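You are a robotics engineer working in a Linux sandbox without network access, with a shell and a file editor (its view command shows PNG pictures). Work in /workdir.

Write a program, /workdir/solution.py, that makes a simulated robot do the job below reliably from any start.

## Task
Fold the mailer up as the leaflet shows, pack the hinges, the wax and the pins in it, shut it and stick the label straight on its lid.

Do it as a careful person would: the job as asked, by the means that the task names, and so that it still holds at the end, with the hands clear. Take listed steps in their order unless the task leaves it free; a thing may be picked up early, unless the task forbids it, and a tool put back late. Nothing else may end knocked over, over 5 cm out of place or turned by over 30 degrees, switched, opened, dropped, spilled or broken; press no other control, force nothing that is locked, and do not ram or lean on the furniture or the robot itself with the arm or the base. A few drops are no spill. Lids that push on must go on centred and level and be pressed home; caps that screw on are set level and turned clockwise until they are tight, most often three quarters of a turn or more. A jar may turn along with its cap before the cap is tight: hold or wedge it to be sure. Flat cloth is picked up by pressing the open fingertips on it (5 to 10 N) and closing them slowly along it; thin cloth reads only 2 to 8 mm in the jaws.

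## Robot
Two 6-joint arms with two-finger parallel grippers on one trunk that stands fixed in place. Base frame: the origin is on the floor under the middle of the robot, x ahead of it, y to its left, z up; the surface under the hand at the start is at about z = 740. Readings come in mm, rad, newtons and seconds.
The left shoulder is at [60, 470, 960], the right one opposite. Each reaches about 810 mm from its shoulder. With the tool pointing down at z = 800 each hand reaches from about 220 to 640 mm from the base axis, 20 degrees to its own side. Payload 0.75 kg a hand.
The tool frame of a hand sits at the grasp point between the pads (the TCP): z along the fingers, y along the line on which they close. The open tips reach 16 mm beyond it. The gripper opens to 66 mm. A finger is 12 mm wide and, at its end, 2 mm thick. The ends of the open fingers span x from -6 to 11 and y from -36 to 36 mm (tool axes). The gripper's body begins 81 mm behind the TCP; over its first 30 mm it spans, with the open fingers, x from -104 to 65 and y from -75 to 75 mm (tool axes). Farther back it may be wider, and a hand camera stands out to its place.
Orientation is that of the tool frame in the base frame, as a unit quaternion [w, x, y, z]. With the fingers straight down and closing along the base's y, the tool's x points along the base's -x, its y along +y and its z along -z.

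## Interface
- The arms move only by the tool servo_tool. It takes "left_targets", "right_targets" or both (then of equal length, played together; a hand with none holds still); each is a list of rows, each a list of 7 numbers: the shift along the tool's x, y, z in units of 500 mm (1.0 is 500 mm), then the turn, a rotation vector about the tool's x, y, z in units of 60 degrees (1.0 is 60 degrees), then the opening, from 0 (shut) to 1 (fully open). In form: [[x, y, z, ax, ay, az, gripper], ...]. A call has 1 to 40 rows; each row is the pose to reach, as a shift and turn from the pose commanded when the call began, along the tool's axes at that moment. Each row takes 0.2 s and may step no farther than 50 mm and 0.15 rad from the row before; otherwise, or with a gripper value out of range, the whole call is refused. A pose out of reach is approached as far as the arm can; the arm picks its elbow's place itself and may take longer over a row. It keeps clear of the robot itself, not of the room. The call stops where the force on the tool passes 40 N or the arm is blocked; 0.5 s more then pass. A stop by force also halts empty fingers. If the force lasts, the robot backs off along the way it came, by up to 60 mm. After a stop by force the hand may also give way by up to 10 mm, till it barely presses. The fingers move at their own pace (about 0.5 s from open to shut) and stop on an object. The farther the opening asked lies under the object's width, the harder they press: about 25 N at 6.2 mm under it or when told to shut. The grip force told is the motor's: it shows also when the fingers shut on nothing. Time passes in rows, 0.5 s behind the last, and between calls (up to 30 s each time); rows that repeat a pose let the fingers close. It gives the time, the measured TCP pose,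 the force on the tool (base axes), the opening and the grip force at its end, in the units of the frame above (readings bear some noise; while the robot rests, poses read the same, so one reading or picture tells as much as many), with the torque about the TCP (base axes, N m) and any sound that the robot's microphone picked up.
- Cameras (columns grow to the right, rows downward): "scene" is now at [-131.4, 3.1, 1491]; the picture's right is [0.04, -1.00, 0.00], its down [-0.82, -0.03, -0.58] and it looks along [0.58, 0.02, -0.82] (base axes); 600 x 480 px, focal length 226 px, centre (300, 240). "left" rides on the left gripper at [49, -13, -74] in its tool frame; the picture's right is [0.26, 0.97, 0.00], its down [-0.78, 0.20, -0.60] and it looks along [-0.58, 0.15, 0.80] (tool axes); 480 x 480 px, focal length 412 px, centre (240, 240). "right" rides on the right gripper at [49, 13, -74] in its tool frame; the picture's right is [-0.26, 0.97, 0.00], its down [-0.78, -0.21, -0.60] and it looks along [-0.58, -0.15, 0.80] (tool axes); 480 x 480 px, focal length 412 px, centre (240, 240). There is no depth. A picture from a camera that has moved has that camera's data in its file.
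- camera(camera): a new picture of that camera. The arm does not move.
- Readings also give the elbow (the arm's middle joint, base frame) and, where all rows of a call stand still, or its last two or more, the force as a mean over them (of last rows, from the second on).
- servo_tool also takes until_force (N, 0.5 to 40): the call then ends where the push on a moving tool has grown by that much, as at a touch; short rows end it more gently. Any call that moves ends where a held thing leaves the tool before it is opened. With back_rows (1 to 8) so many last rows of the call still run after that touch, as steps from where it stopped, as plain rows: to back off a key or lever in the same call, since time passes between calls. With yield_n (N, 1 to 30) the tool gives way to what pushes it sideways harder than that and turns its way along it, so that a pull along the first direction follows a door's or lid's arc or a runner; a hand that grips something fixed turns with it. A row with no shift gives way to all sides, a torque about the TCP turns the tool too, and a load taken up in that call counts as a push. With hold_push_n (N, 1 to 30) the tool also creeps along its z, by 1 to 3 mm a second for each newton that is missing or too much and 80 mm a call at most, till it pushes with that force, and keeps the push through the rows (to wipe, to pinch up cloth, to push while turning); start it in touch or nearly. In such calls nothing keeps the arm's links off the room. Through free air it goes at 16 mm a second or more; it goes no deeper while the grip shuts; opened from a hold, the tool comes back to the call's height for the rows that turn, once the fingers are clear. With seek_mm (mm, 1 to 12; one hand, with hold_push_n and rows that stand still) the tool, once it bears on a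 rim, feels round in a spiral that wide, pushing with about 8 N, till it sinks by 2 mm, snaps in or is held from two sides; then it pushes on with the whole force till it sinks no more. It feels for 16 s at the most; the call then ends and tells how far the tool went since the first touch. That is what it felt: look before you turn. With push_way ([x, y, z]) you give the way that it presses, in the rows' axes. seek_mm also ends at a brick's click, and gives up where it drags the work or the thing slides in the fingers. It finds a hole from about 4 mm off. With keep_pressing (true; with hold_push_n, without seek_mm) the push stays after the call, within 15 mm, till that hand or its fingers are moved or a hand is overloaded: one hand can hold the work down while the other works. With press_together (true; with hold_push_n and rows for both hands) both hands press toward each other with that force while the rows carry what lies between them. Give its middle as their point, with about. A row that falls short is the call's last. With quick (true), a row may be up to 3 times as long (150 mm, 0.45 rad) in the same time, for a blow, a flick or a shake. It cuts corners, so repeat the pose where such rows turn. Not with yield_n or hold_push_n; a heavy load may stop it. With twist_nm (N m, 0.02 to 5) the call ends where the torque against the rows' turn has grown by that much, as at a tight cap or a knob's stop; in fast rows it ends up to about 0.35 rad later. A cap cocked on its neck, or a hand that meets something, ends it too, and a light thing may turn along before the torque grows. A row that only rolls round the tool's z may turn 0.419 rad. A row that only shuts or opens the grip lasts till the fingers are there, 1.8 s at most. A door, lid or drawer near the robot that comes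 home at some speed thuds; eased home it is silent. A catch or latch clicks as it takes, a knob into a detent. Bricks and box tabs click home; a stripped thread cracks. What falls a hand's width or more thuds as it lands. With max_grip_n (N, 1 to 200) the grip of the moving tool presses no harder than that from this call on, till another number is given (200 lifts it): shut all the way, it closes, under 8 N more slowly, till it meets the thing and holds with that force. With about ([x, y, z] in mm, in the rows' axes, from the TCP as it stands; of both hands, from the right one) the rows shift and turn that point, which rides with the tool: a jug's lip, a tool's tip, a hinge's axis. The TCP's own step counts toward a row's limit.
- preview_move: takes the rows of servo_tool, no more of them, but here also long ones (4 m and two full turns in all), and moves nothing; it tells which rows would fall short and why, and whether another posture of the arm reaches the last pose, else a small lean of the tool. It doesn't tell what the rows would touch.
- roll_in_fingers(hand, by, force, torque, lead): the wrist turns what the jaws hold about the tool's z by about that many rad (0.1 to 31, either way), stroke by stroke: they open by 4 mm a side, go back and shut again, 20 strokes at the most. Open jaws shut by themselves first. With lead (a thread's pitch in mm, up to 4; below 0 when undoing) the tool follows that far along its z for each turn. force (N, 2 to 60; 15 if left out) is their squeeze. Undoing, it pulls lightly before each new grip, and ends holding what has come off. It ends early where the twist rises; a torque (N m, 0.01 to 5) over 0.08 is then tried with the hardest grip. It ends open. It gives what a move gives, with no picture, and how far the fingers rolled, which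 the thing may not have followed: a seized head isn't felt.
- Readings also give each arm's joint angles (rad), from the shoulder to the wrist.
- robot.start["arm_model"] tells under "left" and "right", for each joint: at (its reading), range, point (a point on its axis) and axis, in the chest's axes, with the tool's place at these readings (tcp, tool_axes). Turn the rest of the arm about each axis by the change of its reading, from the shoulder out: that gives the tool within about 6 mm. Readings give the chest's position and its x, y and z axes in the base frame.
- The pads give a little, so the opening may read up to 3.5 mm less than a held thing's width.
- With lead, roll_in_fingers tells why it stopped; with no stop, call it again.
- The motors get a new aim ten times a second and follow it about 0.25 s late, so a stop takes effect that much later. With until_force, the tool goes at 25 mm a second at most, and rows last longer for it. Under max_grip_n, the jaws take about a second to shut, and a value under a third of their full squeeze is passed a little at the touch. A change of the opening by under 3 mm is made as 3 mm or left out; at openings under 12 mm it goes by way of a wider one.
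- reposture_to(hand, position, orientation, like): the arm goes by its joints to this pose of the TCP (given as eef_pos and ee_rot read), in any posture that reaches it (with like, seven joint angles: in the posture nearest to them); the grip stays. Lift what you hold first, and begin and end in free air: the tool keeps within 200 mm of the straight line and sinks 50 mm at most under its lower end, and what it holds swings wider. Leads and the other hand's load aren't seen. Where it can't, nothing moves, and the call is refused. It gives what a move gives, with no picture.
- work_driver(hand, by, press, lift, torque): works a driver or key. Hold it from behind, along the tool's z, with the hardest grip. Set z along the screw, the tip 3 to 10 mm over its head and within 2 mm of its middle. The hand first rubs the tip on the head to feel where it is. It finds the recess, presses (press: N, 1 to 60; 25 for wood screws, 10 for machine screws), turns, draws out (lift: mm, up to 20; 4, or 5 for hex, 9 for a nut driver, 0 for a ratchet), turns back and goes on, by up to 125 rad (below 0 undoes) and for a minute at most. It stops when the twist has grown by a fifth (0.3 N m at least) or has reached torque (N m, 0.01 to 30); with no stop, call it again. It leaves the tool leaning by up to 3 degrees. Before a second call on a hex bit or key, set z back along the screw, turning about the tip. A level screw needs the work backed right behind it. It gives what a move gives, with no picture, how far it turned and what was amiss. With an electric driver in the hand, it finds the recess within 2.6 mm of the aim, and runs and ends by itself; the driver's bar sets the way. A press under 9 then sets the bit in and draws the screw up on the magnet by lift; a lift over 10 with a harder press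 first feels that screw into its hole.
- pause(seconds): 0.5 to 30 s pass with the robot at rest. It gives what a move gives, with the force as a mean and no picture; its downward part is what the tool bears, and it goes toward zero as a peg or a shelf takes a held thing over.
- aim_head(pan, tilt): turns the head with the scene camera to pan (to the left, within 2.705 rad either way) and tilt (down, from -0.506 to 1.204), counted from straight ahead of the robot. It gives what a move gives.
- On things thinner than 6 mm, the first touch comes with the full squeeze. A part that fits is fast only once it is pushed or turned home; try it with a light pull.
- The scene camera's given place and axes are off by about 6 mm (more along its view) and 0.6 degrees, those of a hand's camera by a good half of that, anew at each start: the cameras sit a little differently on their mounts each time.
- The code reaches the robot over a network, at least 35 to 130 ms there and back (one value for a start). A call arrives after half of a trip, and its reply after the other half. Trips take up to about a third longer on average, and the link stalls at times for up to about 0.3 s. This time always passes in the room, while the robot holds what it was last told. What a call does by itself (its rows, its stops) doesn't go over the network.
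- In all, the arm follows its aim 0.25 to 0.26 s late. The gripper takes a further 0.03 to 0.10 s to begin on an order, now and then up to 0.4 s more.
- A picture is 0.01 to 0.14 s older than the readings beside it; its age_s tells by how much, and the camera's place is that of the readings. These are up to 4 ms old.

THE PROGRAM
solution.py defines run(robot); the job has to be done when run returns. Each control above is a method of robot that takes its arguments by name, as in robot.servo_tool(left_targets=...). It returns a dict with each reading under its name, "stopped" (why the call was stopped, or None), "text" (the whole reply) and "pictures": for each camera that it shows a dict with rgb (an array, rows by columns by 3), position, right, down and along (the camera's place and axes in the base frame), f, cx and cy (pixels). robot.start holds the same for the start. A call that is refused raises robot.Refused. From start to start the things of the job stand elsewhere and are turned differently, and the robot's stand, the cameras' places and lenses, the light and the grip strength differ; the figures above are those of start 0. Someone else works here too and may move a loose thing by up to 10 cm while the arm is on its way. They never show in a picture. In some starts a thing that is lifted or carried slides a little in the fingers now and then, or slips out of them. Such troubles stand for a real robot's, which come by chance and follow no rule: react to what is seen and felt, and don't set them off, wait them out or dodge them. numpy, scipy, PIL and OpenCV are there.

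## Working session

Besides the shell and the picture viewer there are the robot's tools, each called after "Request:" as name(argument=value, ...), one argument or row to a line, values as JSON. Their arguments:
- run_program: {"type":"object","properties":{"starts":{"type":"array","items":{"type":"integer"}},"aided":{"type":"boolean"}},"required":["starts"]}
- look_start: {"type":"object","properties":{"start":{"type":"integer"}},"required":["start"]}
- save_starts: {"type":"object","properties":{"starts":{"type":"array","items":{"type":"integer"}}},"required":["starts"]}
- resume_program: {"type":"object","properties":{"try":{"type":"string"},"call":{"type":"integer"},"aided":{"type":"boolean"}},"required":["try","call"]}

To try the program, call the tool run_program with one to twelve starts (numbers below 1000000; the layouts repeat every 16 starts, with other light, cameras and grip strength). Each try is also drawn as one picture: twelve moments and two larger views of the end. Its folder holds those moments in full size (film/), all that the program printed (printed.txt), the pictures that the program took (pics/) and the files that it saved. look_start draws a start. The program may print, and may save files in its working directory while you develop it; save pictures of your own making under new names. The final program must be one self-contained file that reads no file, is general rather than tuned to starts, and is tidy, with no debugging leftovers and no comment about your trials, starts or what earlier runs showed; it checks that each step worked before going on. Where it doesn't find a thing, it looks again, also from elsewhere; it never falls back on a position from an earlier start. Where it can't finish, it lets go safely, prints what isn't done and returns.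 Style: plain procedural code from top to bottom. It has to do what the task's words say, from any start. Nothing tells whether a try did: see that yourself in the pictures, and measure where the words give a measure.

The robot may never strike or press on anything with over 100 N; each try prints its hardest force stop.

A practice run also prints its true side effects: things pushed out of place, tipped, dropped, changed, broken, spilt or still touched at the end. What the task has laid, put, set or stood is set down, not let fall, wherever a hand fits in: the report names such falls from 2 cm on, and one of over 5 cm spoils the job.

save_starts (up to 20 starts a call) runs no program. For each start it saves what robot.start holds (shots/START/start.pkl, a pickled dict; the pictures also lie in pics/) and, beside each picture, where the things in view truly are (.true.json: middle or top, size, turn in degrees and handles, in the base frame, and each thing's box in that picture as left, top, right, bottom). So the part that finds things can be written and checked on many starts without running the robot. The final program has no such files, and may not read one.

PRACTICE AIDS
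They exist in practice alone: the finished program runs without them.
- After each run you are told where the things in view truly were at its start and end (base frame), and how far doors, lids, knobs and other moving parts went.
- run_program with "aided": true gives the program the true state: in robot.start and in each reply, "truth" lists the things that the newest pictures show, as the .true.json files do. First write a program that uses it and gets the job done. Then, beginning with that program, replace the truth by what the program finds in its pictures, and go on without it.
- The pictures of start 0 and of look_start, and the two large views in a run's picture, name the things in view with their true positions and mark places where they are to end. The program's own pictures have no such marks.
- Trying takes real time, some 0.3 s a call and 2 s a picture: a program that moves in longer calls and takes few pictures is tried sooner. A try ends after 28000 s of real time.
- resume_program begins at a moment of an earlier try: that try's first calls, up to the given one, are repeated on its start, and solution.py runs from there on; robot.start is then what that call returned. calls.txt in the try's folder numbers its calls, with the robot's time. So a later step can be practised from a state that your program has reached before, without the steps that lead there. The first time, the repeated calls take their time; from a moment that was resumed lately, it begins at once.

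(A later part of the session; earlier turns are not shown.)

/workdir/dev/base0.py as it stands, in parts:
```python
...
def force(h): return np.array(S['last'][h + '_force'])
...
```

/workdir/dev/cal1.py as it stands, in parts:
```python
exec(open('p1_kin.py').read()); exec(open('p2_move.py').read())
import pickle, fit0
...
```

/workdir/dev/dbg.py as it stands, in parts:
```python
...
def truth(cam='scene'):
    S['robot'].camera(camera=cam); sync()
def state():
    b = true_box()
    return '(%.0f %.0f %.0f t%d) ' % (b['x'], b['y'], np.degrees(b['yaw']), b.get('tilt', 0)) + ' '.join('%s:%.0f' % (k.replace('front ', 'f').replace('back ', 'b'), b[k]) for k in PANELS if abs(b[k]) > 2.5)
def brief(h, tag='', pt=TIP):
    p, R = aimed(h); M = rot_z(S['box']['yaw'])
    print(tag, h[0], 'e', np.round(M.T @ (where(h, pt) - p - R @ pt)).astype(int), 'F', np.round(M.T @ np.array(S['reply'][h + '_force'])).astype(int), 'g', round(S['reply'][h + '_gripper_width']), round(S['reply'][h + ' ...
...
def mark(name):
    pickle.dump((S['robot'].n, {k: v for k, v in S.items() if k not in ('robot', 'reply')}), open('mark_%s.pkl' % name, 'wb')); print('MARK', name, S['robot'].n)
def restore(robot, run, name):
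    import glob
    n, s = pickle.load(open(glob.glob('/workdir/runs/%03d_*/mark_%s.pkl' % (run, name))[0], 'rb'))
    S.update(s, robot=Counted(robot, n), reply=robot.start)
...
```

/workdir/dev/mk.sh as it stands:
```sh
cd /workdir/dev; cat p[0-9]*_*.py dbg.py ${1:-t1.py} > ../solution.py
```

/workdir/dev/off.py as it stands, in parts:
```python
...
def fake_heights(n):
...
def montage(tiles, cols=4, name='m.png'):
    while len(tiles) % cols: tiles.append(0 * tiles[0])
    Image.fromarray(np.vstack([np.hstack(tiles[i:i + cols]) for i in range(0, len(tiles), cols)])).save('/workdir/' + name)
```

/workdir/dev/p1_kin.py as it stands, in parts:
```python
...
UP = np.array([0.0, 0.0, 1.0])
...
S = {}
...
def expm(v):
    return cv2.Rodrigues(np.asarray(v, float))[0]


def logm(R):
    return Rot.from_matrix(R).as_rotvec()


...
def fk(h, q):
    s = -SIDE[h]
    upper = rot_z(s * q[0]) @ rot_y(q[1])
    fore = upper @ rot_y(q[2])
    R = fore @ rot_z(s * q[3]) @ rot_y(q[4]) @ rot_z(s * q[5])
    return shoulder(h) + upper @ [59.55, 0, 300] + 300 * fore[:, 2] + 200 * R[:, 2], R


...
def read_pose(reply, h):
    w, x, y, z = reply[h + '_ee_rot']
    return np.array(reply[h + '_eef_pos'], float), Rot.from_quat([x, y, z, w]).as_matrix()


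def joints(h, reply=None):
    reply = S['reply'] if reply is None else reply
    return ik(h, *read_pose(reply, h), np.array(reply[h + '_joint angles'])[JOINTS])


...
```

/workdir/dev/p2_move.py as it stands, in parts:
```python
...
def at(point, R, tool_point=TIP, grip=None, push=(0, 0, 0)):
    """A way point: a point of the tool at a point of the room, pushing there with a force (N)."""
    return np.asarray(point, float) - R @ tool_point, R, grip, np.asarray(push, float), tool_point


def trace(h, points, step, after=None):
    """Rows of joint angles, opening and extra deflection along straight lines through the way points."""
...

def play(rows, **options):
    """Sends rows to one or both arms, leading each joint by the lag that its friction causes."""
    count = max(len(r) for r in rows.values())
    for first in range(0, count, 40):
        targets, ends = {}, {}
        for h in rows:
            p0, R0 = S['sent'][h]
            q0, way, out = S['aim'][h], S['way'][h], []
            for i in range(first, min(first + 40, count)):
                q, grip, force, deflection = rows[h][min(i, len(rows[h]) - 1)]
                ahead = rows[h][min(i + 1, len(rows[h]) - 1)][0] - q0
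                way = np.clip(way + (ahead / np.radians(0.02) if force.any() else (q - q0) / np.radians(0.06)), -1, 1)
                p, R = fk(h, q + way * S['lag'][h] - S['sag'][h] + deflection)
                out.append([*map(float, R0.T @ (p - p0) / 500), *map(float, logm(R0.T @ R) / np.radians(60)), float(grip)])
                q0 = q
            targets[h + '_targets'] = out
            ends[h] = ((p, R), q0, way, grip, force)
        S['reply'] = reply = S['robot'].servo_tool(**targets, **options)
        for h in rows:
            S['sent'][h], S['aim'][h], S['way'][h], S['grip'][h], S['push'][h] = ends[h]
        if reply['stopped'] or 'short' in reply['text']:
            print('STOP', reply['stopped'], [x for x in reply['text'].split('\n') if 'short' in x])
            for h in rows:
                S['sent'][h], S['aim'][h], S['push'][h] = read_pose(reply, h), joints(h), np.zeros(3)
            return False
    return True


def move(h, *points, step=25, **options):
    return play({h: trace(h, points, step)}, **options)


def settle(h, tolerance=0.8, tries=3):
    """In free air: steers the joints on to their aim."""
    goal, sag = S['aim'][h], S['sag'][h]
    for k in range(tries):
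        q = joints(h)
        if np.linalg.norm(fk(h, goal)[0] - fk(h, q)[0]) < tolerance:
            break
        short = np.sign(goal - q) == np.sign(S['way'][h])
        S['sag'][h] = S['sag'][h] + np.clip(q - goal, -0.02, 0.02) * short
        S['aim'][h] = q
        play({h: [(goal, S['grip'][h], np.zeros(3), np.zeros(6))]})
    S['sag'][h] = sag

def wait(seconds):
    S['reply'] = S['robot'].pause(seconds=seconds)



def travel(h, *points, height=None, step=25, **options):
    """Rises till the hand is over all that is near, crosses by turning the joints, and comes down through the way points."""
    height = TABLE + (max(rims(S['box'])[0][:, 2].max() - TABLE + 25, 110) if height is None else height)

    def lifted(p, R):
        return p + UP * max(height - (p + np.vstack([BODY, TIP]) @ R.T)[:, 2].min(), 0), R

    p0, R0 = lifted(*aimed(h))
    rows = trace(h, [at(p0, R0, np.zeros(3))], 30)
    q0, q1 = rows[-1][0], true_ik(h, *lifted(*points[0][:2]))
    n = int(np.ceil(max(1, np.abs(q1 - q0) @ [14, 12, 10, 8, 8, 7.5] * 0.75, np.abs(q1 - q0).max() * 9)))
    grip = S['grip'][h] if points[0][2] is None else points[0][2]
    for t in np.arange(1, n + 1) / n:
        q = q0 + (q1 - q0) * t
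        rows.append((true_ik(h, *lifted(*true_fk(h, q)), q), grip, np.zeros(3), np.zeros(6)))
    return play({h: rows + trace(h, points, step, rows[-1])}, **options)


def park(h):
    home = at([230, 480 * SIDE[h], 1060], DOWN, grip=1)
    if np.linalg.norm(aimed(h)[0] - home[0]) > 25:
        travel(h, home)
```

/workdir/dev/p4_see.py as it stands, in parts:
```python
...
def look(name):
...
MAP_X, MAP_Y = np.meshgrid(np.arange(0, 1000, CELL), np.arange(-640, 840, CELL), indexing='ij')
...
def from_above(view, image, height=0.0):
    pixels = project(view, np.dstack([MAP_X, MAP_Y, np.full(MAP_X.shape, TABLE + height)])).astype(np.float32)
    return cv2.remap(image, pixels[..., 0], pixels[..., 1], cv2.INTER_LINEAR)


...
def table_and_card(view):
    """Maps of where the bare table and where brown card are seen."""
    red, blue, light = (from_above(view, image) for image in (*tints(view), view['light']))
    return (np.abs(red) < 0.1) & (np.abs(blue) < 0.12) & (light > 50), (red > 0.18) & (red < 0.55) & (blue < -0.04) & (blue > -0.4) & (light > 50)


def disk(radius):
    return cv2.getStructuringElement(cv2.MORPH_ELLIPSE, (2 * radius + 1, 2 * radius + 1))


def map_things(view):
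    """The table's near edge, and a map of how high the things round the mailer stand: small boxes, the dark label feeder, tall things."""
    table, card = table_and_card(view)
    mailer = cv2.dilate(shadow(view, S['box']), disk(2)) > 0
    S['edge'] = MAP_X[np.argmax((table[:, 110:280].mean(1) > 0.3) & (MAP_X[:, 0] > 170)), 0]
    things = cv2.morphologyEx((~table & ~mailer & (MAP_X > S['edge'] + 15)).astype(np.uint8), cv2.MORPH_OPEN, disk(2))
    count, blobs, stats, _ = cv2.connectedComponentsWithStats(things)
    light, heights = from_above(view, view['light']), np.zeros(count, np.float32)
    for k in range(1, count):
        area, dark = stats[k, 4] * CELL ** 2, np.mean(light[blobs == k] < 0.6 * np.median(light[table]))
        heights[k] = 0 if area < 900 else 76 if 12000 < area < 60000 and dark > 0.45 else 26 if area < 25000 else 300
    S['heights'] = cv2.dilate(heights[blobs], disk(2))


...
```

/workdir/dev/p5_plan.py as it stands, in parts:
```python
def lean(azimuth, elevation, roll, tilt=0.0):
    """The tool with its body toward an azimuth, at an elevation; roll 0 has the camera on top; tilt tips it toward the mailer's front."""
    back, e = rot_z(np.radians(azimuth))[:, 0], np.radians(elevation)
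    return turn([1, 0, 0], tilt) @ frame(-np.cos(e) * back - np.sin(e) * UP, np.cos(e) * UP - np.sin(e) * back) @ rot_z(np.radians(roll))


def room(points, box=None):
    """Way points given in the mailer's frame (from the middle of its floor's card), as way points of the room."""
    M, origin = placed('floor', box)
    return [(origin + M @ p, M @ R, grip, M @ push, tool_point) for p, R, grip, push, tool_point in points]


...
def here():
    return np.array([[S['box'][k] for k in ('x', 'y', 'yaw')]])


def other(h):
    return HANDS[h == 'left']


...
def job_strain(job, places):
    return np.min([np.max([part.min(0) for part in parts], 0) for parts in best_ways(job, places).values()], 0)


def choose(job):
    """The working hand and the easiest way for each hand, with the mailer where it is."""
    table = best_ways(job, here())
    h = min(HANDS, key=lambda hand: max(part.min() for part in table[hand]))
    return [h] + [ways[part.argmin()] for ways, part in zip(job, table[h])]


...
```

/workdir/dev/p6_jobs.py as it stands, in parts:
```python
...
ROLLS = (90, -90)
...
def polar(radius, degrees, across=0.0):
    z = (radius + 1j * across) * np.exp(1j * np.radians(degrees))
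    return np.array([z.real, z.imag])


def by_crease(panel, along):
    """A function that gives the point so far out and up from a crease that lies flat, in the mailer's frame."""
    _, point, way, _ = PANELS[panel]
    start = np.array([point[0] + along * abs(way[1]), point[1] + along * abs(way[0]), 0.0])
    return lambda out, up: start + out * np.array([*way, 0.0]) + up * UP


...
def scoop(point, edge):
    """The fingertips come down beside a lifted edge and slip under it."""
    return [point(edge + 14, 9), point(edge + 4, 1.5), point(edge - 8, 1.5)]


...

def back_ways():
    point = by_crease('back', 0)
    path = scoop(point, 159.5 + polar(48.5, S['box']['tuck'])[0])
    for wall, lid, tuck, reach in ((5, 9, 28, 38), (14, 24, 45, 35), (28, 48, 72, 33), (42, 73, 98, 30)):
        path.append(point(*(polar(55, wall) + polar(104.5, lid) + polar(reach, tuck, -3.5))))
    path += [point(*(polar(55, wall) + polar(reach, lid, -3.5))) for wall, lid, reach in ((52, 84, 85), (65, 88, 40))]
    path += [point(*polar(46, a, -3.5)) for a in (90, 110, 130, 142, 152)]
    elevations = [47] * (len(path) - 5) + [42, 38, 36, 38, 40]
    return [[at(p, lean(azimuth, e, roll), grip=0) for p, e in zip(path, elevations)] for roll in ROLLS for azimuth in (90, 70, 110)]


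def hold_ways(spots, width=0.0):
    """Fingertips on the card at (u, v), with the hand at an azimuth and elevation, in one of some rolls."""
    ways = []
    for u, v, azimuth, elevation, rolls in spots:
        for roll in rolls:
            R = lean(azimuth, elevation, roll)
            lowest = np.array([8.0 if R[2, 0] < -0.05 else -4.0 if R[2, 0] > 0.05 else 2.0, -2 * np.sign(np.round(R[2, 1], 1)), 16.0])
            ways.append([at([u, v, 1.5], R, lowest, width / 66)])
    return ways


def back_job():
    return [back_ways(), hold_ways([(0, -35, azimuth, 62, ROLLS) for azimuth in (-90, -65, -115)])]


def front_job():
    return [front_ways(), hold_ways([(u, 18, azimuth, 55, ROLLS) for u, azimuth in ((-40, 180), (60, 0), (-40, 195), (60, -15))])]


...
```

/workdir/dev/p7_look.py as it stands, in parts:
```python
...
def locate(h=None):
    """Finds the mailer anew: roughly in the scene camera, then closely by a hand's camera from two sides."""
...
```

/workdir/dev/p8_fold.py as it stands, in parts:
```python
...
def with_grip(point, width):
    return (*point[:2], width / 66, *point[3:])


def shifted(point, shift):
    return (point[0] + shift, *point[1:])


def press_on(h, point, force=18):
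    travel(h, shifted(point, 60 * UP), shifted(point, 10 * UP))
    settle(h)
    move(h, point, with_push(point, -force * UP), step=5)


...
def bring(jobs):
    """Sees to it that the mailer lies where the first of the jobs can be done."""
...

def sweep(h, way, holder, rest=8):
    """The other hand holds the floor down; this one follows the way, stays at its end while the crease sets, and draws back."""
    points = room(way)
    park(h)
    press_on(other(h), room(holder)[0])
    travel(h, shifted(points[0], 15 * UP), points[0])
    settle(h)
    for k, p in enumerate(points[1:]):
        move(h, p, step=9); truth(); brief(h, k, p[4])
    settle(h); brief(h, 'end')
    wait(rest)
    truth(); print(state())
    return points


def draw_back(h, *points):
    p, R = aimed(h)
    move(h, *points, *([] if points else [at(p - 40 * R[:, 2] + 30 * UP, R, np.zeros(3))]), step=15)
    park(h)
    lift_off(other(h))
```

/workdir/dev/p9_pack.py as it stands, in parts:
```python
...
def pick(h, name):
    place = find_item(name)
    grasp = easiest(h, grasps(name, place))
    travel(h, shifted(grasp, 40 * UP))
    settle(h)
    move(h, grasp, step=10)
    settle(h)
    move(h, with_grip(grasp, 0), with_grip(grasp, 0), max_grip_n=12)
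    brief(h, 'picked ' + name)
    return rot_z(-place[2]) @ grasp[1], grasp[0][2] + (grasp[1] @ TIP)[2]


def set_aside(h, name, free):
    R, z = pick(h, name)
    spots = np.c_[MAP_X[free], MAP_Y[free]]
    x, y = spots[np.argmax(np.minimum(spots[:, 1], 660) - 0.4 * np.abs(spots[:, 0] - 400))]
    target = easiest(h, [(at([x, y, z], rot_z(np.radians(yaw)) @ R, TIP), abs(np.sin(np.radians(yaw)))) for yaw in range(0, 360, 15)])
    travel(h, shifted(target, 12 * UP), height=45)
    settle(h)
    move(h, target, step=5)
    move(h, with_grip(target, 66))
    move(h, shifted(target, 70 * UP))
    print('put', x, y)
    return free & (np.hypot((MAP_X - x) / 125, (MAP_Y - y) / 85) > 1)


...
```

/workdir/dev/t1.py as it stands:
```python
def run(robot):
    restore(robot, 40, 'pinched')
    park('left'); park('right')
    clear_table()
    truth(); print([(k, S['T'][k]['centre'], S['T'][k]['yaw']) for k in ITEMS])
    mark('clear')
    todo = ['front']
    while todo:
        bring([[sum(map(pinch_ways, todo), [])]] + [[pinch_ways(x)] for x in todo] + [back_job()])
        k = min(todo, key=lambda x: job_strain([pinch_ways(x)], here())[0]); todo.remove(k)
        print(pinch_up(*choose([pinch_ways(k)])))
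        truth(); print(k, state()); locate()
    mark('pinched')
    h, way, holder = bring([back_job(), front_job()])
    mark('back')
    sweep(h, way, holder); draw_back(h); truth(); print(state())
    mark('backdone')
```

Request:
resume_program(
  try="040_start7",
  call=197,
  aided=true,
)

```text
start 7: the program crashed; ended at 496 s after 12 calls; force stops 0; side effects: parcel wax is still touched; picture: runs/042_start7/film.png
truly, at the start (base frame, mm): mailer middle [365.0, 29.0, 741.0], turned -107.0 degrees; hinges middle [320.0, 397.0, 753.0], turned -41.0 degrees; mailer inside top [369.0, 28.0, 743.0], turned -107.0 degrees; wax middle [482.0, 465.0, 750.0], turned -83.0 degrees; pins middle [619.0, 186.0, 752.0], turned 80.0 degrees; label middle [417.0, -301.0, 815.0], turned -75.0 degrees; mailer left inner wall middle [420.0, 207.0, 741.0], turned to 0.0 degrees (shut 90.0, open 0.0); mailer left wall top middle [411.0, 179.0, 741.0], turned to 0.0 degrees (shut 90.0, open 0.0); mailer left front ear middle [324.0, 166.0, 741.0], turned to -0.0 degrees (shut 90.0, open 0.0); mailer left outer wall middle [402.0, 149.0, 741.0], turned to -0.0 degrees (shut 90.0, open 0.0); mailer right front ear middle [253.0, -61.0, 741.0], turned to -0.0 degrees (shut 90.0, open 0.0); mailer right outer wall middle [327.0, -92.0, 741.0], turned to -0.0 degrees (shut 90.0, open 0.0); mailer front wall middle [287.0, 53.0, 741.0], turned to 0.0 degrees (shut 90.0, open 0.0); mailer right wall top middle [318.0, -121.0, 741.0], turned to 0.0 degrees (shut 90.0, open 0.0); mailer left back ear middle [477.0, 118.0, 741.0], turned to 0.0 degrees (shut 90.0, open 0.0); mailer right inner wall middle [309.0, -150.0, 741.0], turned to 0.0 degrees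 (shut 90.0, open 0.0)
truly, at the end (base frame, mm): mailer middle [365.0, 75.0, 742.0], turned -39.0 degrees; hinges middle [320.0, 397.0, 753.0], turned -41.0 degrees; mailer inside top [367.0, 78.0, 743.0], turned -39.0 degrees; wax middle [482.0, 465.0, 750.0], turned -83.0 degrees; pins middle [625.0, 218.0, 752.0], turned 36.0 degrees; label middle [417.0, -301.0, 815.0], turned -75.0 degrees; mailer tuck flap middle [513.0, 258.0, 751.0], turned to 24.4 degrees (shut 90.0, open 0.0); mailer left lid wing middle [384.0, 268.0, 742.0], turned to 0.1 degrees (shut 90.0, open 0.0); mailer lid middle [467.0, 200.0, 742.0], turned to 0.0 degrees (shut 90.0, open 0.0); mailer left back ear middle [323.0, 212.0, 742.0], turned to 0.0 degrees (shut 90.0, open 0.0); mailer back wall middle [416.0, 138.0, 742.0], turned to -0.0 degrees (shut 90.0, open 0.0); mailer right lid wing middle [550.0, 133.0, 742.0], turned to 0.1 degrees (shut 90.0, open 0.0); care card carton middle [830.0, 510.0, 770.0], turned -95.0 degrees; mailer left wall top middle [243.0, 174.0, 742.0], turned to 0.6 degrees (shut 90.0, open 0.0); mailer left outer wall middle [267.0, 154.0, 742.0], turned to 0.0 degrees (shut 90.0, open 0.0); mailer left inner wall middle [220.0, 192.0, 749.0], turned to 15.8 degrees (shut 90.0, open 0.0)
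truly, parts that move: mailer left inner wall turns from 90 (shut) to 0 (open) degrees: 0 at the start, 0 to 15.8 on the way, 15.8 at the end; mailer left wall top turns from 90 (shut) to 0 (open) degrees: 0 at the start, 0 to 0.6 on the way, 0.6 at the end; mailer left front ear turns from 90 (shut) to 0 (open) degrees: -0 at the start, -0 to -0 on the way, 0 at the end; mailer left outer wall turns from 90 (shut) to 0 (open) degrees: -0 at the start, -0 to -0 on the way, 0 at the end; mailer right front ear turns from 90 (shut) to 0 (open) degrees: -0 at the start, -0 to -0 on the way, 0 at the end; mailer right outer wall turns from 90 (shut) to 0 (open) degrees: -0 at the start, -0 to -0 on the way, 0 at the end; mailer front wall turns from 90 (shut) to 0 (open) degrees: 0 at the start, 0 to 0.5 on the way, 0.5 at the end; mailer right wall top turns from 90 (shut) to 0 (open) degrees: 0 at the start, 0 to 1 on the way, 1 at the end
picked wax l e [ 3 -1 -1] F [-3 -2  2] g 51 0 (365 75 -39 t0) tuck:24 inner-:16 inner+:20
Traceback (most recent call last):
  File "solution.py", line 1061, in run
    clear_table()
    ~~~~~~~~~~~^^
  File "solution.py", line 1015, in clear_table
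    free = set_aside(h, name, free)
  File "solution.py", line 997, in set_aside
    target = easiest(h, [(at([x, y, z], rot_z(np.radians(yaw)) @ R, TIP), abs(np.sin(np.radians(yaw)))) for yaw in range(0, 360, 15)])
  File "solution.py", line 977, in easiest
    raise Failed('a place is out of reach')
<run_path>.Failed: a place is out of reach
```

```bash
cd /workdir; ls runs/042_start7/pics; cat > dev/v5.py <<'E'
exec(open('/workdir/dev/off.py').read())
def pic_view(path):
    j = json.load(open(path[:-4] + '.json')); j['rgb'] = np.array(Image.open(path).convert('RGB'))
    class R:
        def camera(s, camera): return {'pictures': {camera: j}}
    S['robot'] = R(); return look('scene')
if __name__ == '__main__':
    n, s = pickle.load(open('/workdir/runs/040_start7/mark_pinched.pkl', 'rb')); S.update(s)
    view = pic_view(sorted(glob.glob('/workdir/runs/042_start7/pics/*scene.png'))[-1])
    old = S['heights'].copy(); map_things(view); table, card = table_and_card(view)
    im = np.clip(from_above(view, view['rgb']), 0, 255).astype(np.uint8)
    f = lambda H: np.dstack([np.clip(H * 3, 0, 255), table * 120, H * 0]).astype(np.uint8)
    montage([cv2.resize(x[::-1, ::-1], None, fx=1.5, fy=1.5) for x in (im, f(old), f(S['heights']))], 3)
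E
python3 dev/v5.py
```

```text
238_left.json
238_left.png
241_scene.json
241_scene.png
```

View /workdir/m.png

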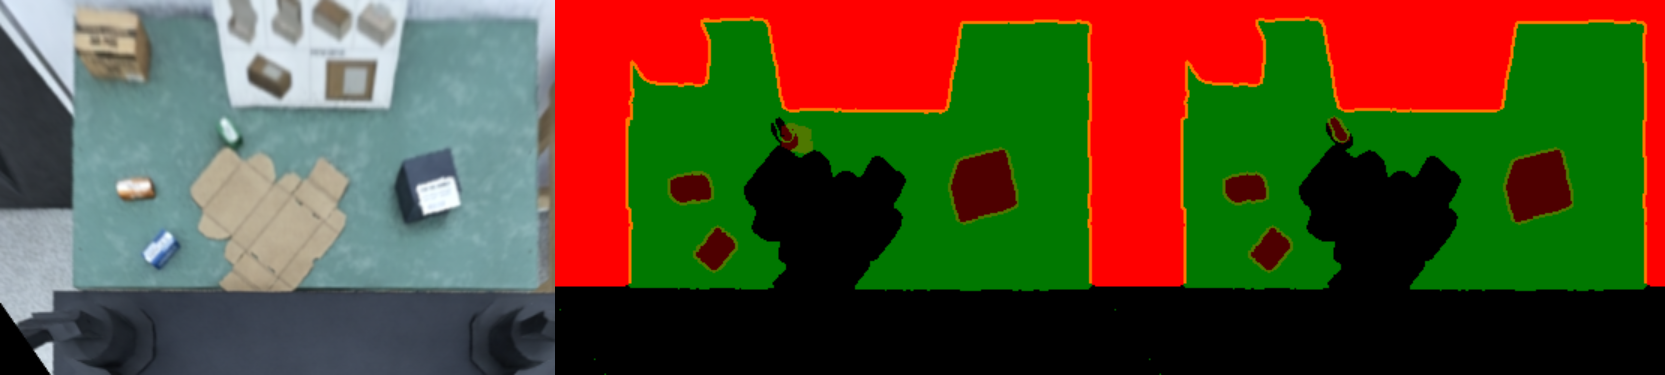

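```bash
cd /workdir; cat > dev/v6.py <<'E'
exec(open('/workdir/dev/off.py').read())
for n in range(16):
    view = fake_heights(n); table, card = table_and_card(view); T = S['T']
    rows = (MAP_X[:, 0] > 350) & (MAP_X[:, 0] < 650)
    ys = MAP_Y[0][table[rows].mean(0) > 0.25]
    print(n, 'edge', S['edge'], 'y', ys.min(), ys.max(), [(k[0], *map(int, T[k]['centre'][:2]), int(T[k]['yaw'])) for k in ('hinges', 'wax', 'pins', 'label')], [(k, T[k]['centre']) for k in T if not k.startswith('mailer') and k not in ('hinges', 'wax', 'pins', 'label')])
E
python3 dev/v6.py
```

```text
0 edge 216.0 y -536.0 700.0 [('h', 341, 455, 104), ('w', 566, 404, 119), ('p', 239, 336, 27), ('l', 502, -200, -127)] []
1 edge 224.0 y -544.0 688.0 [('h', 385, 534, 21), ('w', 565, 501, 4), ('p', 365, 408, 164), ('l', 471, -257, -88)] []
2 edge 272.0 y -496.0 732.0 [('h', 579, 580, -132), ('w', 558, 397, 50), ('p', 452, 448, 141), ('l', 493, -284, -55)] []
3 edge 232.0 y -492.0 756.0 [('h', 301, 553, 128), ('w', 636, 245, -154), ('p', 385, 406, -34), ('l', 379, -279, -61)] []
4 edge 220.0 y -552.0 676.0 [('h', 354, 420, -125), ('w', 537, 420, 21), ('p', 606, 245, -73), ('l', 392, -232, -113)] [('label feeder', [436.0, -251.0, 777.0])]
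5 edge 276.0 y -548.0 680.0 [('h', 358, 380, 4), ('w', 607, 484, -135), ('p', 469, 517, -40), ('l', 424, -258, -106)] []
6 edge 212.0 y -384.0 748.0 [('h', 371, 436, -55), ('w', 602, 279, -65), ('p', 589, 410, -58), ('l', 395, -213, -122)] []
7 edge 220.0 y -592.0 652.0 [('h', 320, 397, -41), ('w', 482, 465, -83), ('p', 619, 186, 80), ('l', 417, -301, -75)] []
8 edge 332.0 y -428.0 784.0 [('h', 466, 449, -93), ('w', 438, 547, -149), ('p', 391, 452, 157), ('l', 513, -208, -53)] []
9 edge 212.0 y -388.0 804.0 [('h', 267, 508, 62), ('w', 584, 463, -83), ('p', 488, 398, 18), ('l', 400, -210, -74)] []
10 edge 292.0 y -448.0 804.0 [('h', 634, 501, -91), ('w', 370, 531, 25), ('p', 450, 401, 86), ('l', 419, -238, -55)] [('cubby divider', [480.0, -751.0, 778.0]), ('divider block', [480.0, -730.0, 751.0])]
11 edge 232.0 y -420.0 796.0 [('h', 301, 428, 180), ('w', 381, 538, -65), ('p', 626, 502, -120), ('l', 287, -235, -72)] [('label feeder', [332.0, -220.0, 777.0])]
12 edge 232.0 y -492.0 752.0 [('h', 406, 556, -86), ('w', 459, 424, -47), ('p', 563, 310, -68), ('l', 464, -220, -118)] []
13 edge 216.0 y -496.0 728.0 [('h', 354, 450, 46), ('w', 355, 365, 8), ('p', 569, 394, -27), ('l', 341, -252, -78)] []
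14 edge 208.0 y -440.0 792.0 [('h', 263, 447, -173), ('w', 607, 330, 83), ('p', 437, 402, -27), ('l', 507, -191, -53)] []
15 edge 212.0 y -496.0 732.0 [('h', 369, 561, 147), ('w', 316, 451, 42), ('p', 492, 412, -170), ('l', 362, -245, -95)] []
```

```bash
cd /workdir/dev; python3 - <<'E'
p='p4_see.py'; s=open(p).read()
s=s.replace("    S['heights'] = cv2.dilate(heights[blobs], disk(2))","    beside = (MAP_Y > 600) & (MAP_X < 640) & (heights[blobs] > 100)\n    S['heights'] = cv2.dilate(heights[blobs] * ~beside, disk(2))")
open(p,'w').write(s)
p='p2_move.py'; s=open(p).read()
s=s.replace("def wait(seconds):","""
def jaws(h, width, force=200):
    \"\"\"Only opens or shuts the grip, and gives the opening that it comes to.\"\"\"
    S['grip'][h] = width / 66
    S['reply'] = S['robot'].servo_tool(**{h + '_targets': [[0, 0, 0, 0, 0, 0, width / 66]]}, max_grip_n=force)
    return S['reply'][h + '_gripper_width']


def wait(seconds):""")
open(p,'w').write(s)
p='p9_pack.py'; s=open(p).read()
s=s.replace("move(h, with_grip(grasp, 0), with_grip(grasp, 0), max_grip_n=12)","jaws(h, 0, 12)").replace("    move(h, with_grip(target, 66))\n","    jaws(h, 66)\n")
open(p,'w').write(s)
E
sed -i "s/    park('left'); park('right')/    park('left'); park('right'); map_things(look('scene'))/" t1.py; sh mk.sh
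```

```text
(no output)
```

Request:
resume_program(
  try="040_start7",
  call=197,
  aided=true,
)

```text
start 7: the program crashed; ended at 692 s after 122 calls; force stops 0; side effects: parcel is still touched; parcel lid is still touched; parcel flap is still touched; picture: runs/043_start7/film.png
truly, at the start (base frame, mm): mailer middle [365.0, 29.0, 741.0], turned -107.0 degrees; hinges middle [320.0, 397.0, 753.0], turned -41.0 degrees; mailer inside top [369.0, 28.0, 743.0], turned -107.0 degrees; wax middle [482.0, 465.0, 750.0], turned -83.0 degrees; pins middle [619.0, 186.0, 752.0], turned 80.0 degrees; label middle [417.0, -301.0, 815.0], turned -75.0 degrees; mailer left inner wall middle [420.0, 207.0, 741.0], turned to 0.0 degrees (shut 90.0, open 0.0); mailer left wall top middle [411.0, 179.0, 741.0], turned to 0.0 degrees (shut 90.0, open 0.0); mailer left front ear middle [324.0, 166.0, 741.0], turned to -0.0 degrees (shut 90.0, open 0.0); mailer left outer wall middle [402.0, 149.0, 741.0], turned to -0.0 degrees (shut 90.0, open 0.0); mailer right front ear middle [253.0, -61.0, 741.0], turned to -0.0 degrees (shut 90.0, open 0.0); mailer right outer wall middle [327.0, -92.0, 741.0], turned to -0.0 degrees (shut 90.0, open 0.0); mailer front wall middle [287.0, 53.0, 741.0], turned to 0.0 degrees (shut 90.0, open 0.0); mailer right wall top middle [318.0, -121.0, 741.0], turned to 0.0 degrees (shut 90.0, open 0.0); mailer left back ear middle [477.0, 118.0, 741.0], turned to 0.0 degrees (shut 90.0, open 0.0); mailer right inner wall middle [309.0, -150.0, 741.0], turned to 0.0 degrees (shut 90.0, open 0.0)
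truly, at the end (base frame, mm): mailer middle [369.0, -70.0, 741.0], turned -15.0 degrees; hinges middle [519.0, 587.0, 753.0], turned 0.0 degrees; mailer inside top [370.0, -66.0, 743.0], turned -15.0 degrees; wax middle [397.0, 573.0, 750.0], turned -1.0 degrees; pins middle [400.0, 488.0, 752.0], turned 180.0 degrees; label middle [417.0, -301.0, 815.0], turned -75.0 degrees; mailer lid middle [380.0, -27.0, 774.0], turned to 144.1 degrees (shut 90.0, open 0.0); mailer tuck flap middle [364.0, -86.0, 794.0], turned to -69.2 degrees (shut 90.0, open 0.0); mailer front wall middle [348.0, -147.0, 750.0], turned to 17.6 degrees (shut 90.0, open 0.0); mailer back wall middle [388.0, 3.0, 758.0], turned to 37.6 degrees (shut 90.0, open 0.0); mailer right lid wing middle [483.0, -55.0, 779.0], turned to -15.9 degrees (shut 90.0, open 0.0); mailer right back ear middle [503.0, -29.0, 757.0], turned to 0.1 degrees (shut 90.0, open 0.0); mailer right front ear middle [462.0, -177.0, 749.0], turned to 0.0 degrees (shut 90.0, open 0.0); mailer right outer wall middle [490.0, -103.0, 742.0], turned to 0.2 degrees (shut 90.0, open 0.0); mailer left lid wing middle [278.0, 0.0, 779.0], turned to -15.7 degrees (shut 90.0, open 0.0); mailer left front ear middle [234.0, -115.0, 749.0], turned to 0.0 degrees (shut 90.0, open 0.0)
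truly, parts that move: mailer left inner wall turns from 90 (shut) to 0 (open) degrees: 0 at the start, 0 to 15.8 on the way, 15.7 at the end; mailer left wall top turns from 90 (shut) to 0 (open) degrees: 0 at the start, 0 to 0.6 on the way, 0.5 at the end; mailer left front ear turns from 90 (shut) to 0 (open) degrees: -0 at the start, -0 to -0 on the way, 0 at the end; mailer left outer wall turns from 90 (shut) to 0 (open) degrees: -0 at the start, -0 to 0.1 on the way, 0 at the end; mailer right front ear turns from 90 (shut) to 0 (open) degrees: -0 at the start, -0 to -0 on the way, 0 at the end; mailer right outer wall turns from 90 (shut) to 0 (open) degrees: -0 at the start, -0 to 0.2 on the way, 0.2 at the end; mailer front wall turns from 90 (shut) to 0 (open) degrees: 0 at the start, 0 to 37.9 on the way, 17.6 at the end; mailer right wall top turns from 90 (shut) to 0 (open) degrees: 0 at the start, 0 to 1 on the way, 0.8 at the end
2 lid:10 tuck:29 inner-:16 inner+:20
4 l e [ 1  4 -2] F [-1  2 -5] g 0 24 (367 -67 -14 t0) front:18 back:28 lid:14 tuck:34 inner-:16 inner+:20
5 l e [ 4  7 -2] F [-5  4  0] g 0 24 (367 -67 -14 t0) front:18 back:50 lid:14 tuck:32 inner-:16 inner+:20
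6 l e [4 3 6] F [-7  4  6] g 0 24 (367 -67 -14 t0) front:18 back:32 lid:56 tuck:25 inner-:16 inner+:20
7 l e [ 2  3 -2] F [-5  4  2] g 0 24 (367 -67 -14 t0) front:18 back:27 lid:79 tuck:25 inner-:16 inner+:20
8 l e [ 6 10  1] F [-11  13  10] g 0 25 (367 -67 -14 t0) front:18 back:19 lid:124 tuck:-20 inner-:16 inner+:20
9 l e [13 20  1] F [-12  15  11] g 0 24 (368 -69 -15 t0) front:18 back:17 lid:129 tuck:-32 inner-:16 inner+:20
10 l e [17 18  4] F [-8 11 11] g 0 24 (369 -70 -15 t0) front:18 back:25 lid:138 tuck:-23 inner-:16 inner+:20
11 l e [20 17 10] F [-10  14  16] g 0 24 (369 -70 -15 t0) front:18 back:30 lid:139 tuck:-37 inner-:16 inner+:20
12 l e [22 15 15] F [-10  14  17] g 0 24 (369 -70 -15 t0) front:18 back:35 lid:139 tuck:-53 inner-:16 wing-:-3 inner+:20 wing+:-3
end l e [22 13 10] F [ 8  4 26] g 0 25 (369 -70 -15 t0) front:18 back:38 lid:142 tuck:-66 inner-:16 wing-:-9 inner+:20 wing+:-9
(369 -70 -15 t0) front:18 back:38 lid:144 tuck:-69 inner-:16 wing-:-16 inner+:20 wing+:-16
Traceback (most recent call last):
  File "solution.py", line 1082, in run
    sweep(h, way, holder); draw_back(h); truth(); print(state())
                           ~~~~~~~~~^^^
  File "solution.py", line 961, in draw_back
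    move(h, *points, *([] if points else [at(p - 40 * R[:, 2] + 30 * UP, R, np.zeros(3))]), step=15)
    ~~~~^^^^^^^^^^^^^^^^^^^^^^^^^^^^^^^^^^^^^^^^^^^^^^^^^^^^^^^^^^^^^^^^^^^^^^^^^^^^^^^^^^^^^^^^^^^^
  File "solution.py", line 211, in move
    return play({h: trace(h, points, step)}, **options)
  File "solution.py", line 199, in play
    S['reply'] = reply = S['robot'].servo_tool(**targets, **options)
                         ~~~~~~~~~~~~~~~~~~~~~^^^^^^^^^^^^^^^^^^^^^^
  File "solution.py", line 1053, in call
    r = getattr(self.robot, name)(**k)
Refused: row 1 steps farther than a row can; nothing moved
```

```bash
cd /workdir; head -40 runs/043_start7/printed.txt
```

```text
picked wax l e [2 1 1] F [ 0 -1  1] g 35 10 (365 75 -39 t0) tuck:24 inner-:16 inner+:20
put 400.0 580.0
picked hinges l e [3 1 4] F [ 1 -1  1] g 44 10 (365 75 -39 t0) tuck:24 inner-:16 inner+:20
put 524.0 592.0
picked pins l e [1 0 3] F [ 1 -1  0] g 40 9 (365 75 -39 t0) tuck:24 inner-:16 inner+:20
put 400.0 492.0
[('hinges', [519.0, 587.0, 753.0], 0.0), ('wax', [397.0, 573.0, 750.0], -1.0), ('pins', [400.0, 488.0, 752.0], 180.0)]
MARK clear 251
route 10 [365. -75. -15.]
slid 10/10 l e [-4 -6  1] F [-11   8  26] g 66 2 (366 -68 -14 t0) tuck:24 inner-:16 inner+:20
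seen [2.7 1.9 0.7] 121 0.6 0.05
seen [1.7 2.1 0.5] 117 0.49 0.43
pinch r e [ 0  0 -1] F [ -3 -14  27] g 55 8 (367 -67 -14 t0) front:38 tuck:24 inner-:16 inner+:20
True
front (367 -67 -14 t0) front:18 tuck:24 inner-:16 inner+:20
seen [ 2.   4.5 -0.1] 164 0.76 0.35
seen [ 2.1  4.4 -0. ] 113 0.52 0.3
MARK pinched 279
MARK back 279
0 l e [ 2 -2  1] F [-2  0  2] g 0 24 (367 -67 -14 t0) front:18 tuck:24 inner-:16 inner+:20
1 l e [ 1  1 -1] F [-6  2  4] g 0 24 (367 -67 -14 t0) front:18 tuck:24 inner-:16 inner+:20
2 l e [ 0 -1 -2] F [ 7  0 -4] g 0 24 (367 -67 -14 t0) front:18 back:5 lid:4 tuck:25 inner-:16 inner+:20
3 l e [ 0  1 -1] F [ 0  1 -4] g 0 25 (367 -67 -14 t0) front:18 back:12 lid:10 tuck:29 inner-:16 inner+:20
4 l e [ 1  4 -2] F [-1  2 -5] g 0 24 (367 -67 -14 t0) front:18 back:28 lid:14 tuck:34 inner-:16 inner+:20
5 l e [ 4  7 -2] F [-5  4  0] g 0 24 (367 -67 -14 t0) front:18 back:50 lid:14 tuck:32 inner-:16 inner+:20
6 l e [4 3 6] F [-7  4  6] g 0 24 (367 -67 -14 t0) front:18 back:32 lid:56 tuck:25 inner-:16 inner+:20
7 l e [ 2  3 -2] F [-5  4  2] g 0 24 (367 -67 -14 t0) front:18 back:27 lid:79 tuck:25 inner-:16 inner+:20
8 l e [ 6 10  1] F [-11  13  10] g 0 25 (367 -67 -14 t0) front:18 back:19 lid:124 tuck:-20 inner-:16 inner+:20
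9 l e [13 20  1] F [-12  15  11] g 0 24 (368 -69 -15 t0) front:18 back:17 lid:129 tuck:-32 inner-:16 inner+:20
10 l e [17 18  4] F [-8 11 11] g 0 24 (369 -70 -15 t0) front:18 back:25 lid:138 tuck:-23 inner-:16 inner+:20
11 l e [20 17 10] F [-10  14  16] g 0 24 (369 -70 -15 t0) front:18 back:30 lid:139 tuck:-37 inner-:16 inner+:20
12 l e [22 15 15] F [-10  14  17] g 0 24 (369 -70 -15 t0) front:18 back:35 lid:139 tuck:-53 inner-:16 wing-:-3 inner+:20 wing+:-3
end l e [22 13 10] F [ 8  4 26] g 0 25 (369 -70 -15 t0) front:18 back:38 lid:142 tuck:-66 inner-:16 wing-:-9 inner+:20 wing+:-9
(369 -70 -15 t0) front:18 back:38 lid:144 tuck:-69 inner-:16 wing-:-16 inner+:20 wing+:-16
Traceback (most recent call last):
  File "solution.py", line 1082, in run
```

View /workdir/runs/043_start7/film.png

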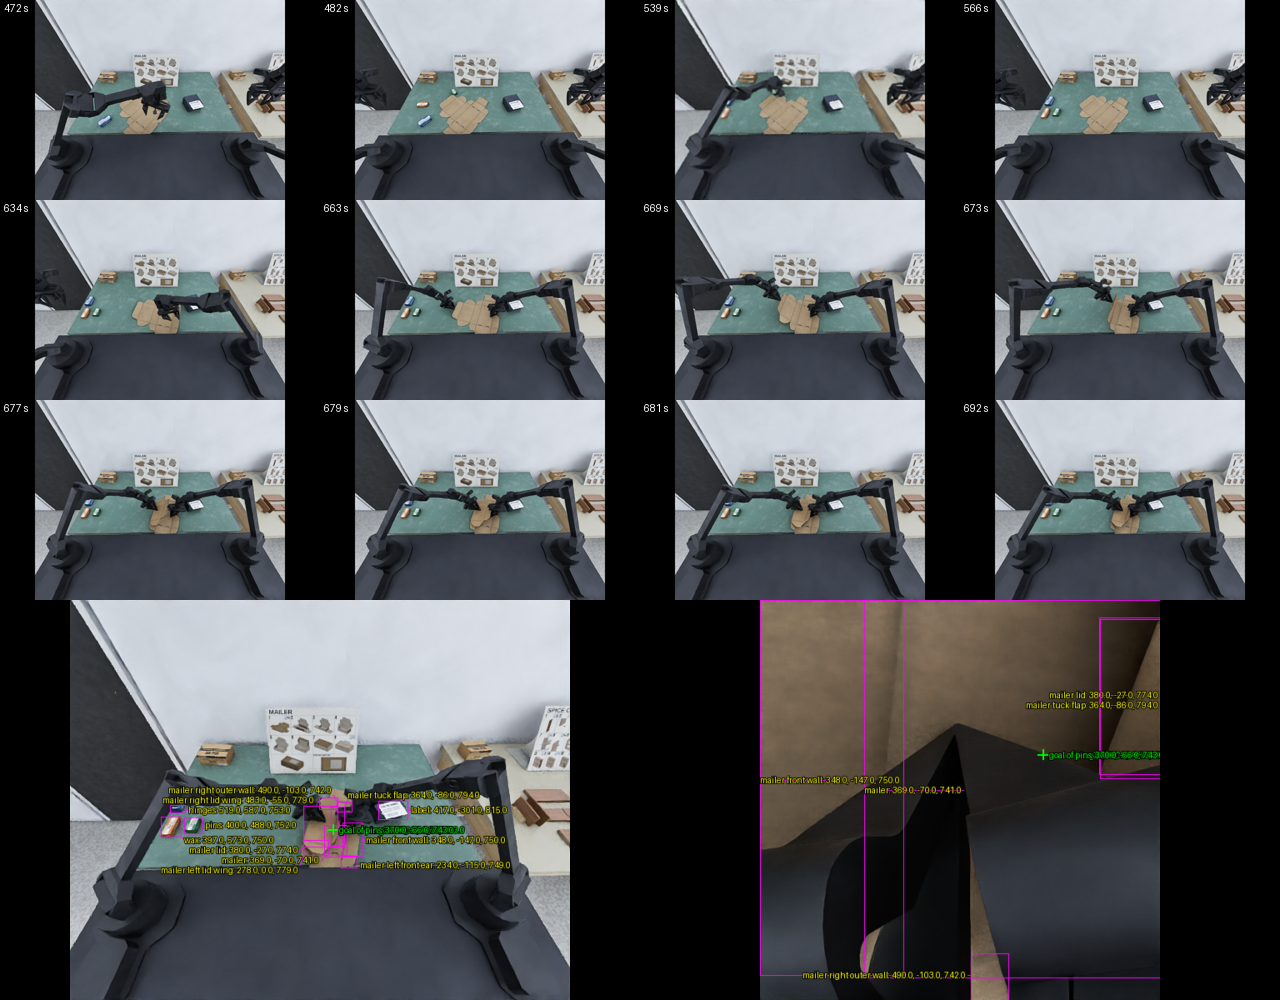

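```bash
cd /workdir/dev; python3 - <<'E'
p='p2_move.py'; s=open(p).read()
a=s.index("def play(rows"); b=s.index("def move(h")
s=s[:a]+'''def play(h, rows, **options):
    """Sends rows to an arm, leading each joint by the lag that its friction causes."""
    (p0, R0), q0, way, steps = S['sent'][h], S['aim'][h], S['way'][h], []
    for (q, grip, force, deflection), (next_q, *_) in zip(rows, rows[1:] + rows[-1:]):
        way = np.clip(way + ((next_q - q0) / np.radians(0.02) if force.any() else (q - q0) / np.radians(0.06)), -1, 1)
        p, R = fk(h, q + way * S['lag'][h] - S['sag'][h] + deflection)
        spin = logm(R0.T @ R)
        n = int(max(np.linalg.norm(p - p0) / 48, np.linalg.norm(spin) / 0.145)) + 1
        steps += [(p0 + (p - p0) * t, R0 @ expm(spin * t), float(grip)) for t in np.arange(1, n + 1) / n]
        p0, R0, q0 = p, R, q
    S['aim'][h], S['way'][h], S['grip'][h], S['push'][h] = q, way, grip, force
    for first in range(0, len(steps), 40):
        (p0, R0), part = S['sent'][h], steps[first:first + 40]
        targets = [[*map(float, R0.T @ (p - p0) / 500), *map(float, logm(R0.T @ R) / np.radians(60)), grip] for p, R, grip in part]
        S['reply'] = reply = S['robot'].servo_tool(**{h + '_targets': targets}, **options)
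        S['sent'][h] = part[-1][:2]
        if reply['stopped'] or 'short' in reply['text']:
            print('STOP', reply['stopped'], [x for x in reply['text'].split('\\n') if 'short' in x])
            S['sent'][h], S['aim'][h], S['push'][h] = read_pose(reply, h), joints(h), np.zeros(3)
            return False
    return True


'''+s[b:]
s=s.replace("play({h: trace(h, points, step)}, **options)","play(h, trace(h, points, step), **options)")
s=s.replace("play({h: [(goal, S['grip'][h], np.zeros(3), np.zeros(6))]})","play(h, [(goal, S['grip'][h], np.zeros(3), np.zeros(6))])")
s=s.replace("play({h: rows + trace(h, points, step, rows[-1])}, **options)","play(h, rows + trace(h, points, step, rows[-1]), **options)")
open(p,'w').write(s)
p='p6_jobs.py'; s=open(p).read()
a=s.index("def back_ways"); b=s.index("def hold_ways")
s=s[:a]+'''def back_ways():
    """One stroke raises wall and lid by the tuck flap; a second one goes in under the lid and folds the wall itself."""
    point = by_crease('back', 0)
    path = [(p, 47) for p in scoop(point, 159.5 + polar(48.5, S['box']['tuck'])[0])]
    for wall, lid, tuck, reach in ((5, 9, 34, 36), (13, 22, 51, 33), (29, 43, 76, 30), (49, 65, 98, 29), (69, 88, 122, 29), (88, 110, 145, 29)):
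        path.append((point(*(polar(55, wall) + polar(104.5, lid) + polar(reach, tuck, -3.5))), 47))
    path += [(point(*place), 38) for place in (polar(188, 85), polar(192, 55), (160, 70), (125, 24), (60, 24))]
    path += [(point(*polar(r, a, -3.5)), 38) for r, a in ((38, 60), (42, 90), (45, 110), (45, 130), (45, 142), (45, 152))]
    return [[at(p, lean(azimuth, e, roll), grip=0) for p, e in path] for roll in ROLLS for azimuth in (90, 70, 110)]


'''+s[b:]
open(p,'w').write(s)
p='p8_fold.py'; s=open(p).read()
a=s.index("def sweep"); b=s.index("def draw_back")
s=s[:a]+'''def stroke(h, points, rest):
    """Follows the way points, and stays at the last while the crease sets."""
    for k, p in enumerate(points):
        move(h, p, step=9); truth(); brief(h, k, p[4])
    settle(h, 2, 2); brief(h, 'end')
    wait(rest)
    truth(); print(state())


def sweep(h, way, holder):
    """The other hand holds the floor down, and this one goes to the beginning of its way."""
    points = room(way)
    park(h)
    press_on(other(h), room(holder)[0])
    travel(h, shifted(points[0], 15 * UP), points[0])
    settle(h)
    return points[1:]


'''+s[b:]
open(p,'w').write(s)
E
cat > t1.py <<'E'
def run(robot):
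    restore(robot, 43, 'back')
    h, way, holder = choose(back_job()); print(h, job_strain(back_job(), here()))
    points = sweep(h, way, holder)
    stroke(h, points[:8], 6)
    stroke(h, points[8:], 8)
    draw_back(h); truth(); print(state())
    mark('backdone')
    locate()
    h, way, holder = bring([front_job()])
    mark('front')
    stroke(h, sweep(h, way, holder), 8)
    draw_back(h); truth(); print(state())
    mark('frontdone')
E
sh mk.sh
```

```text
(no output)
```

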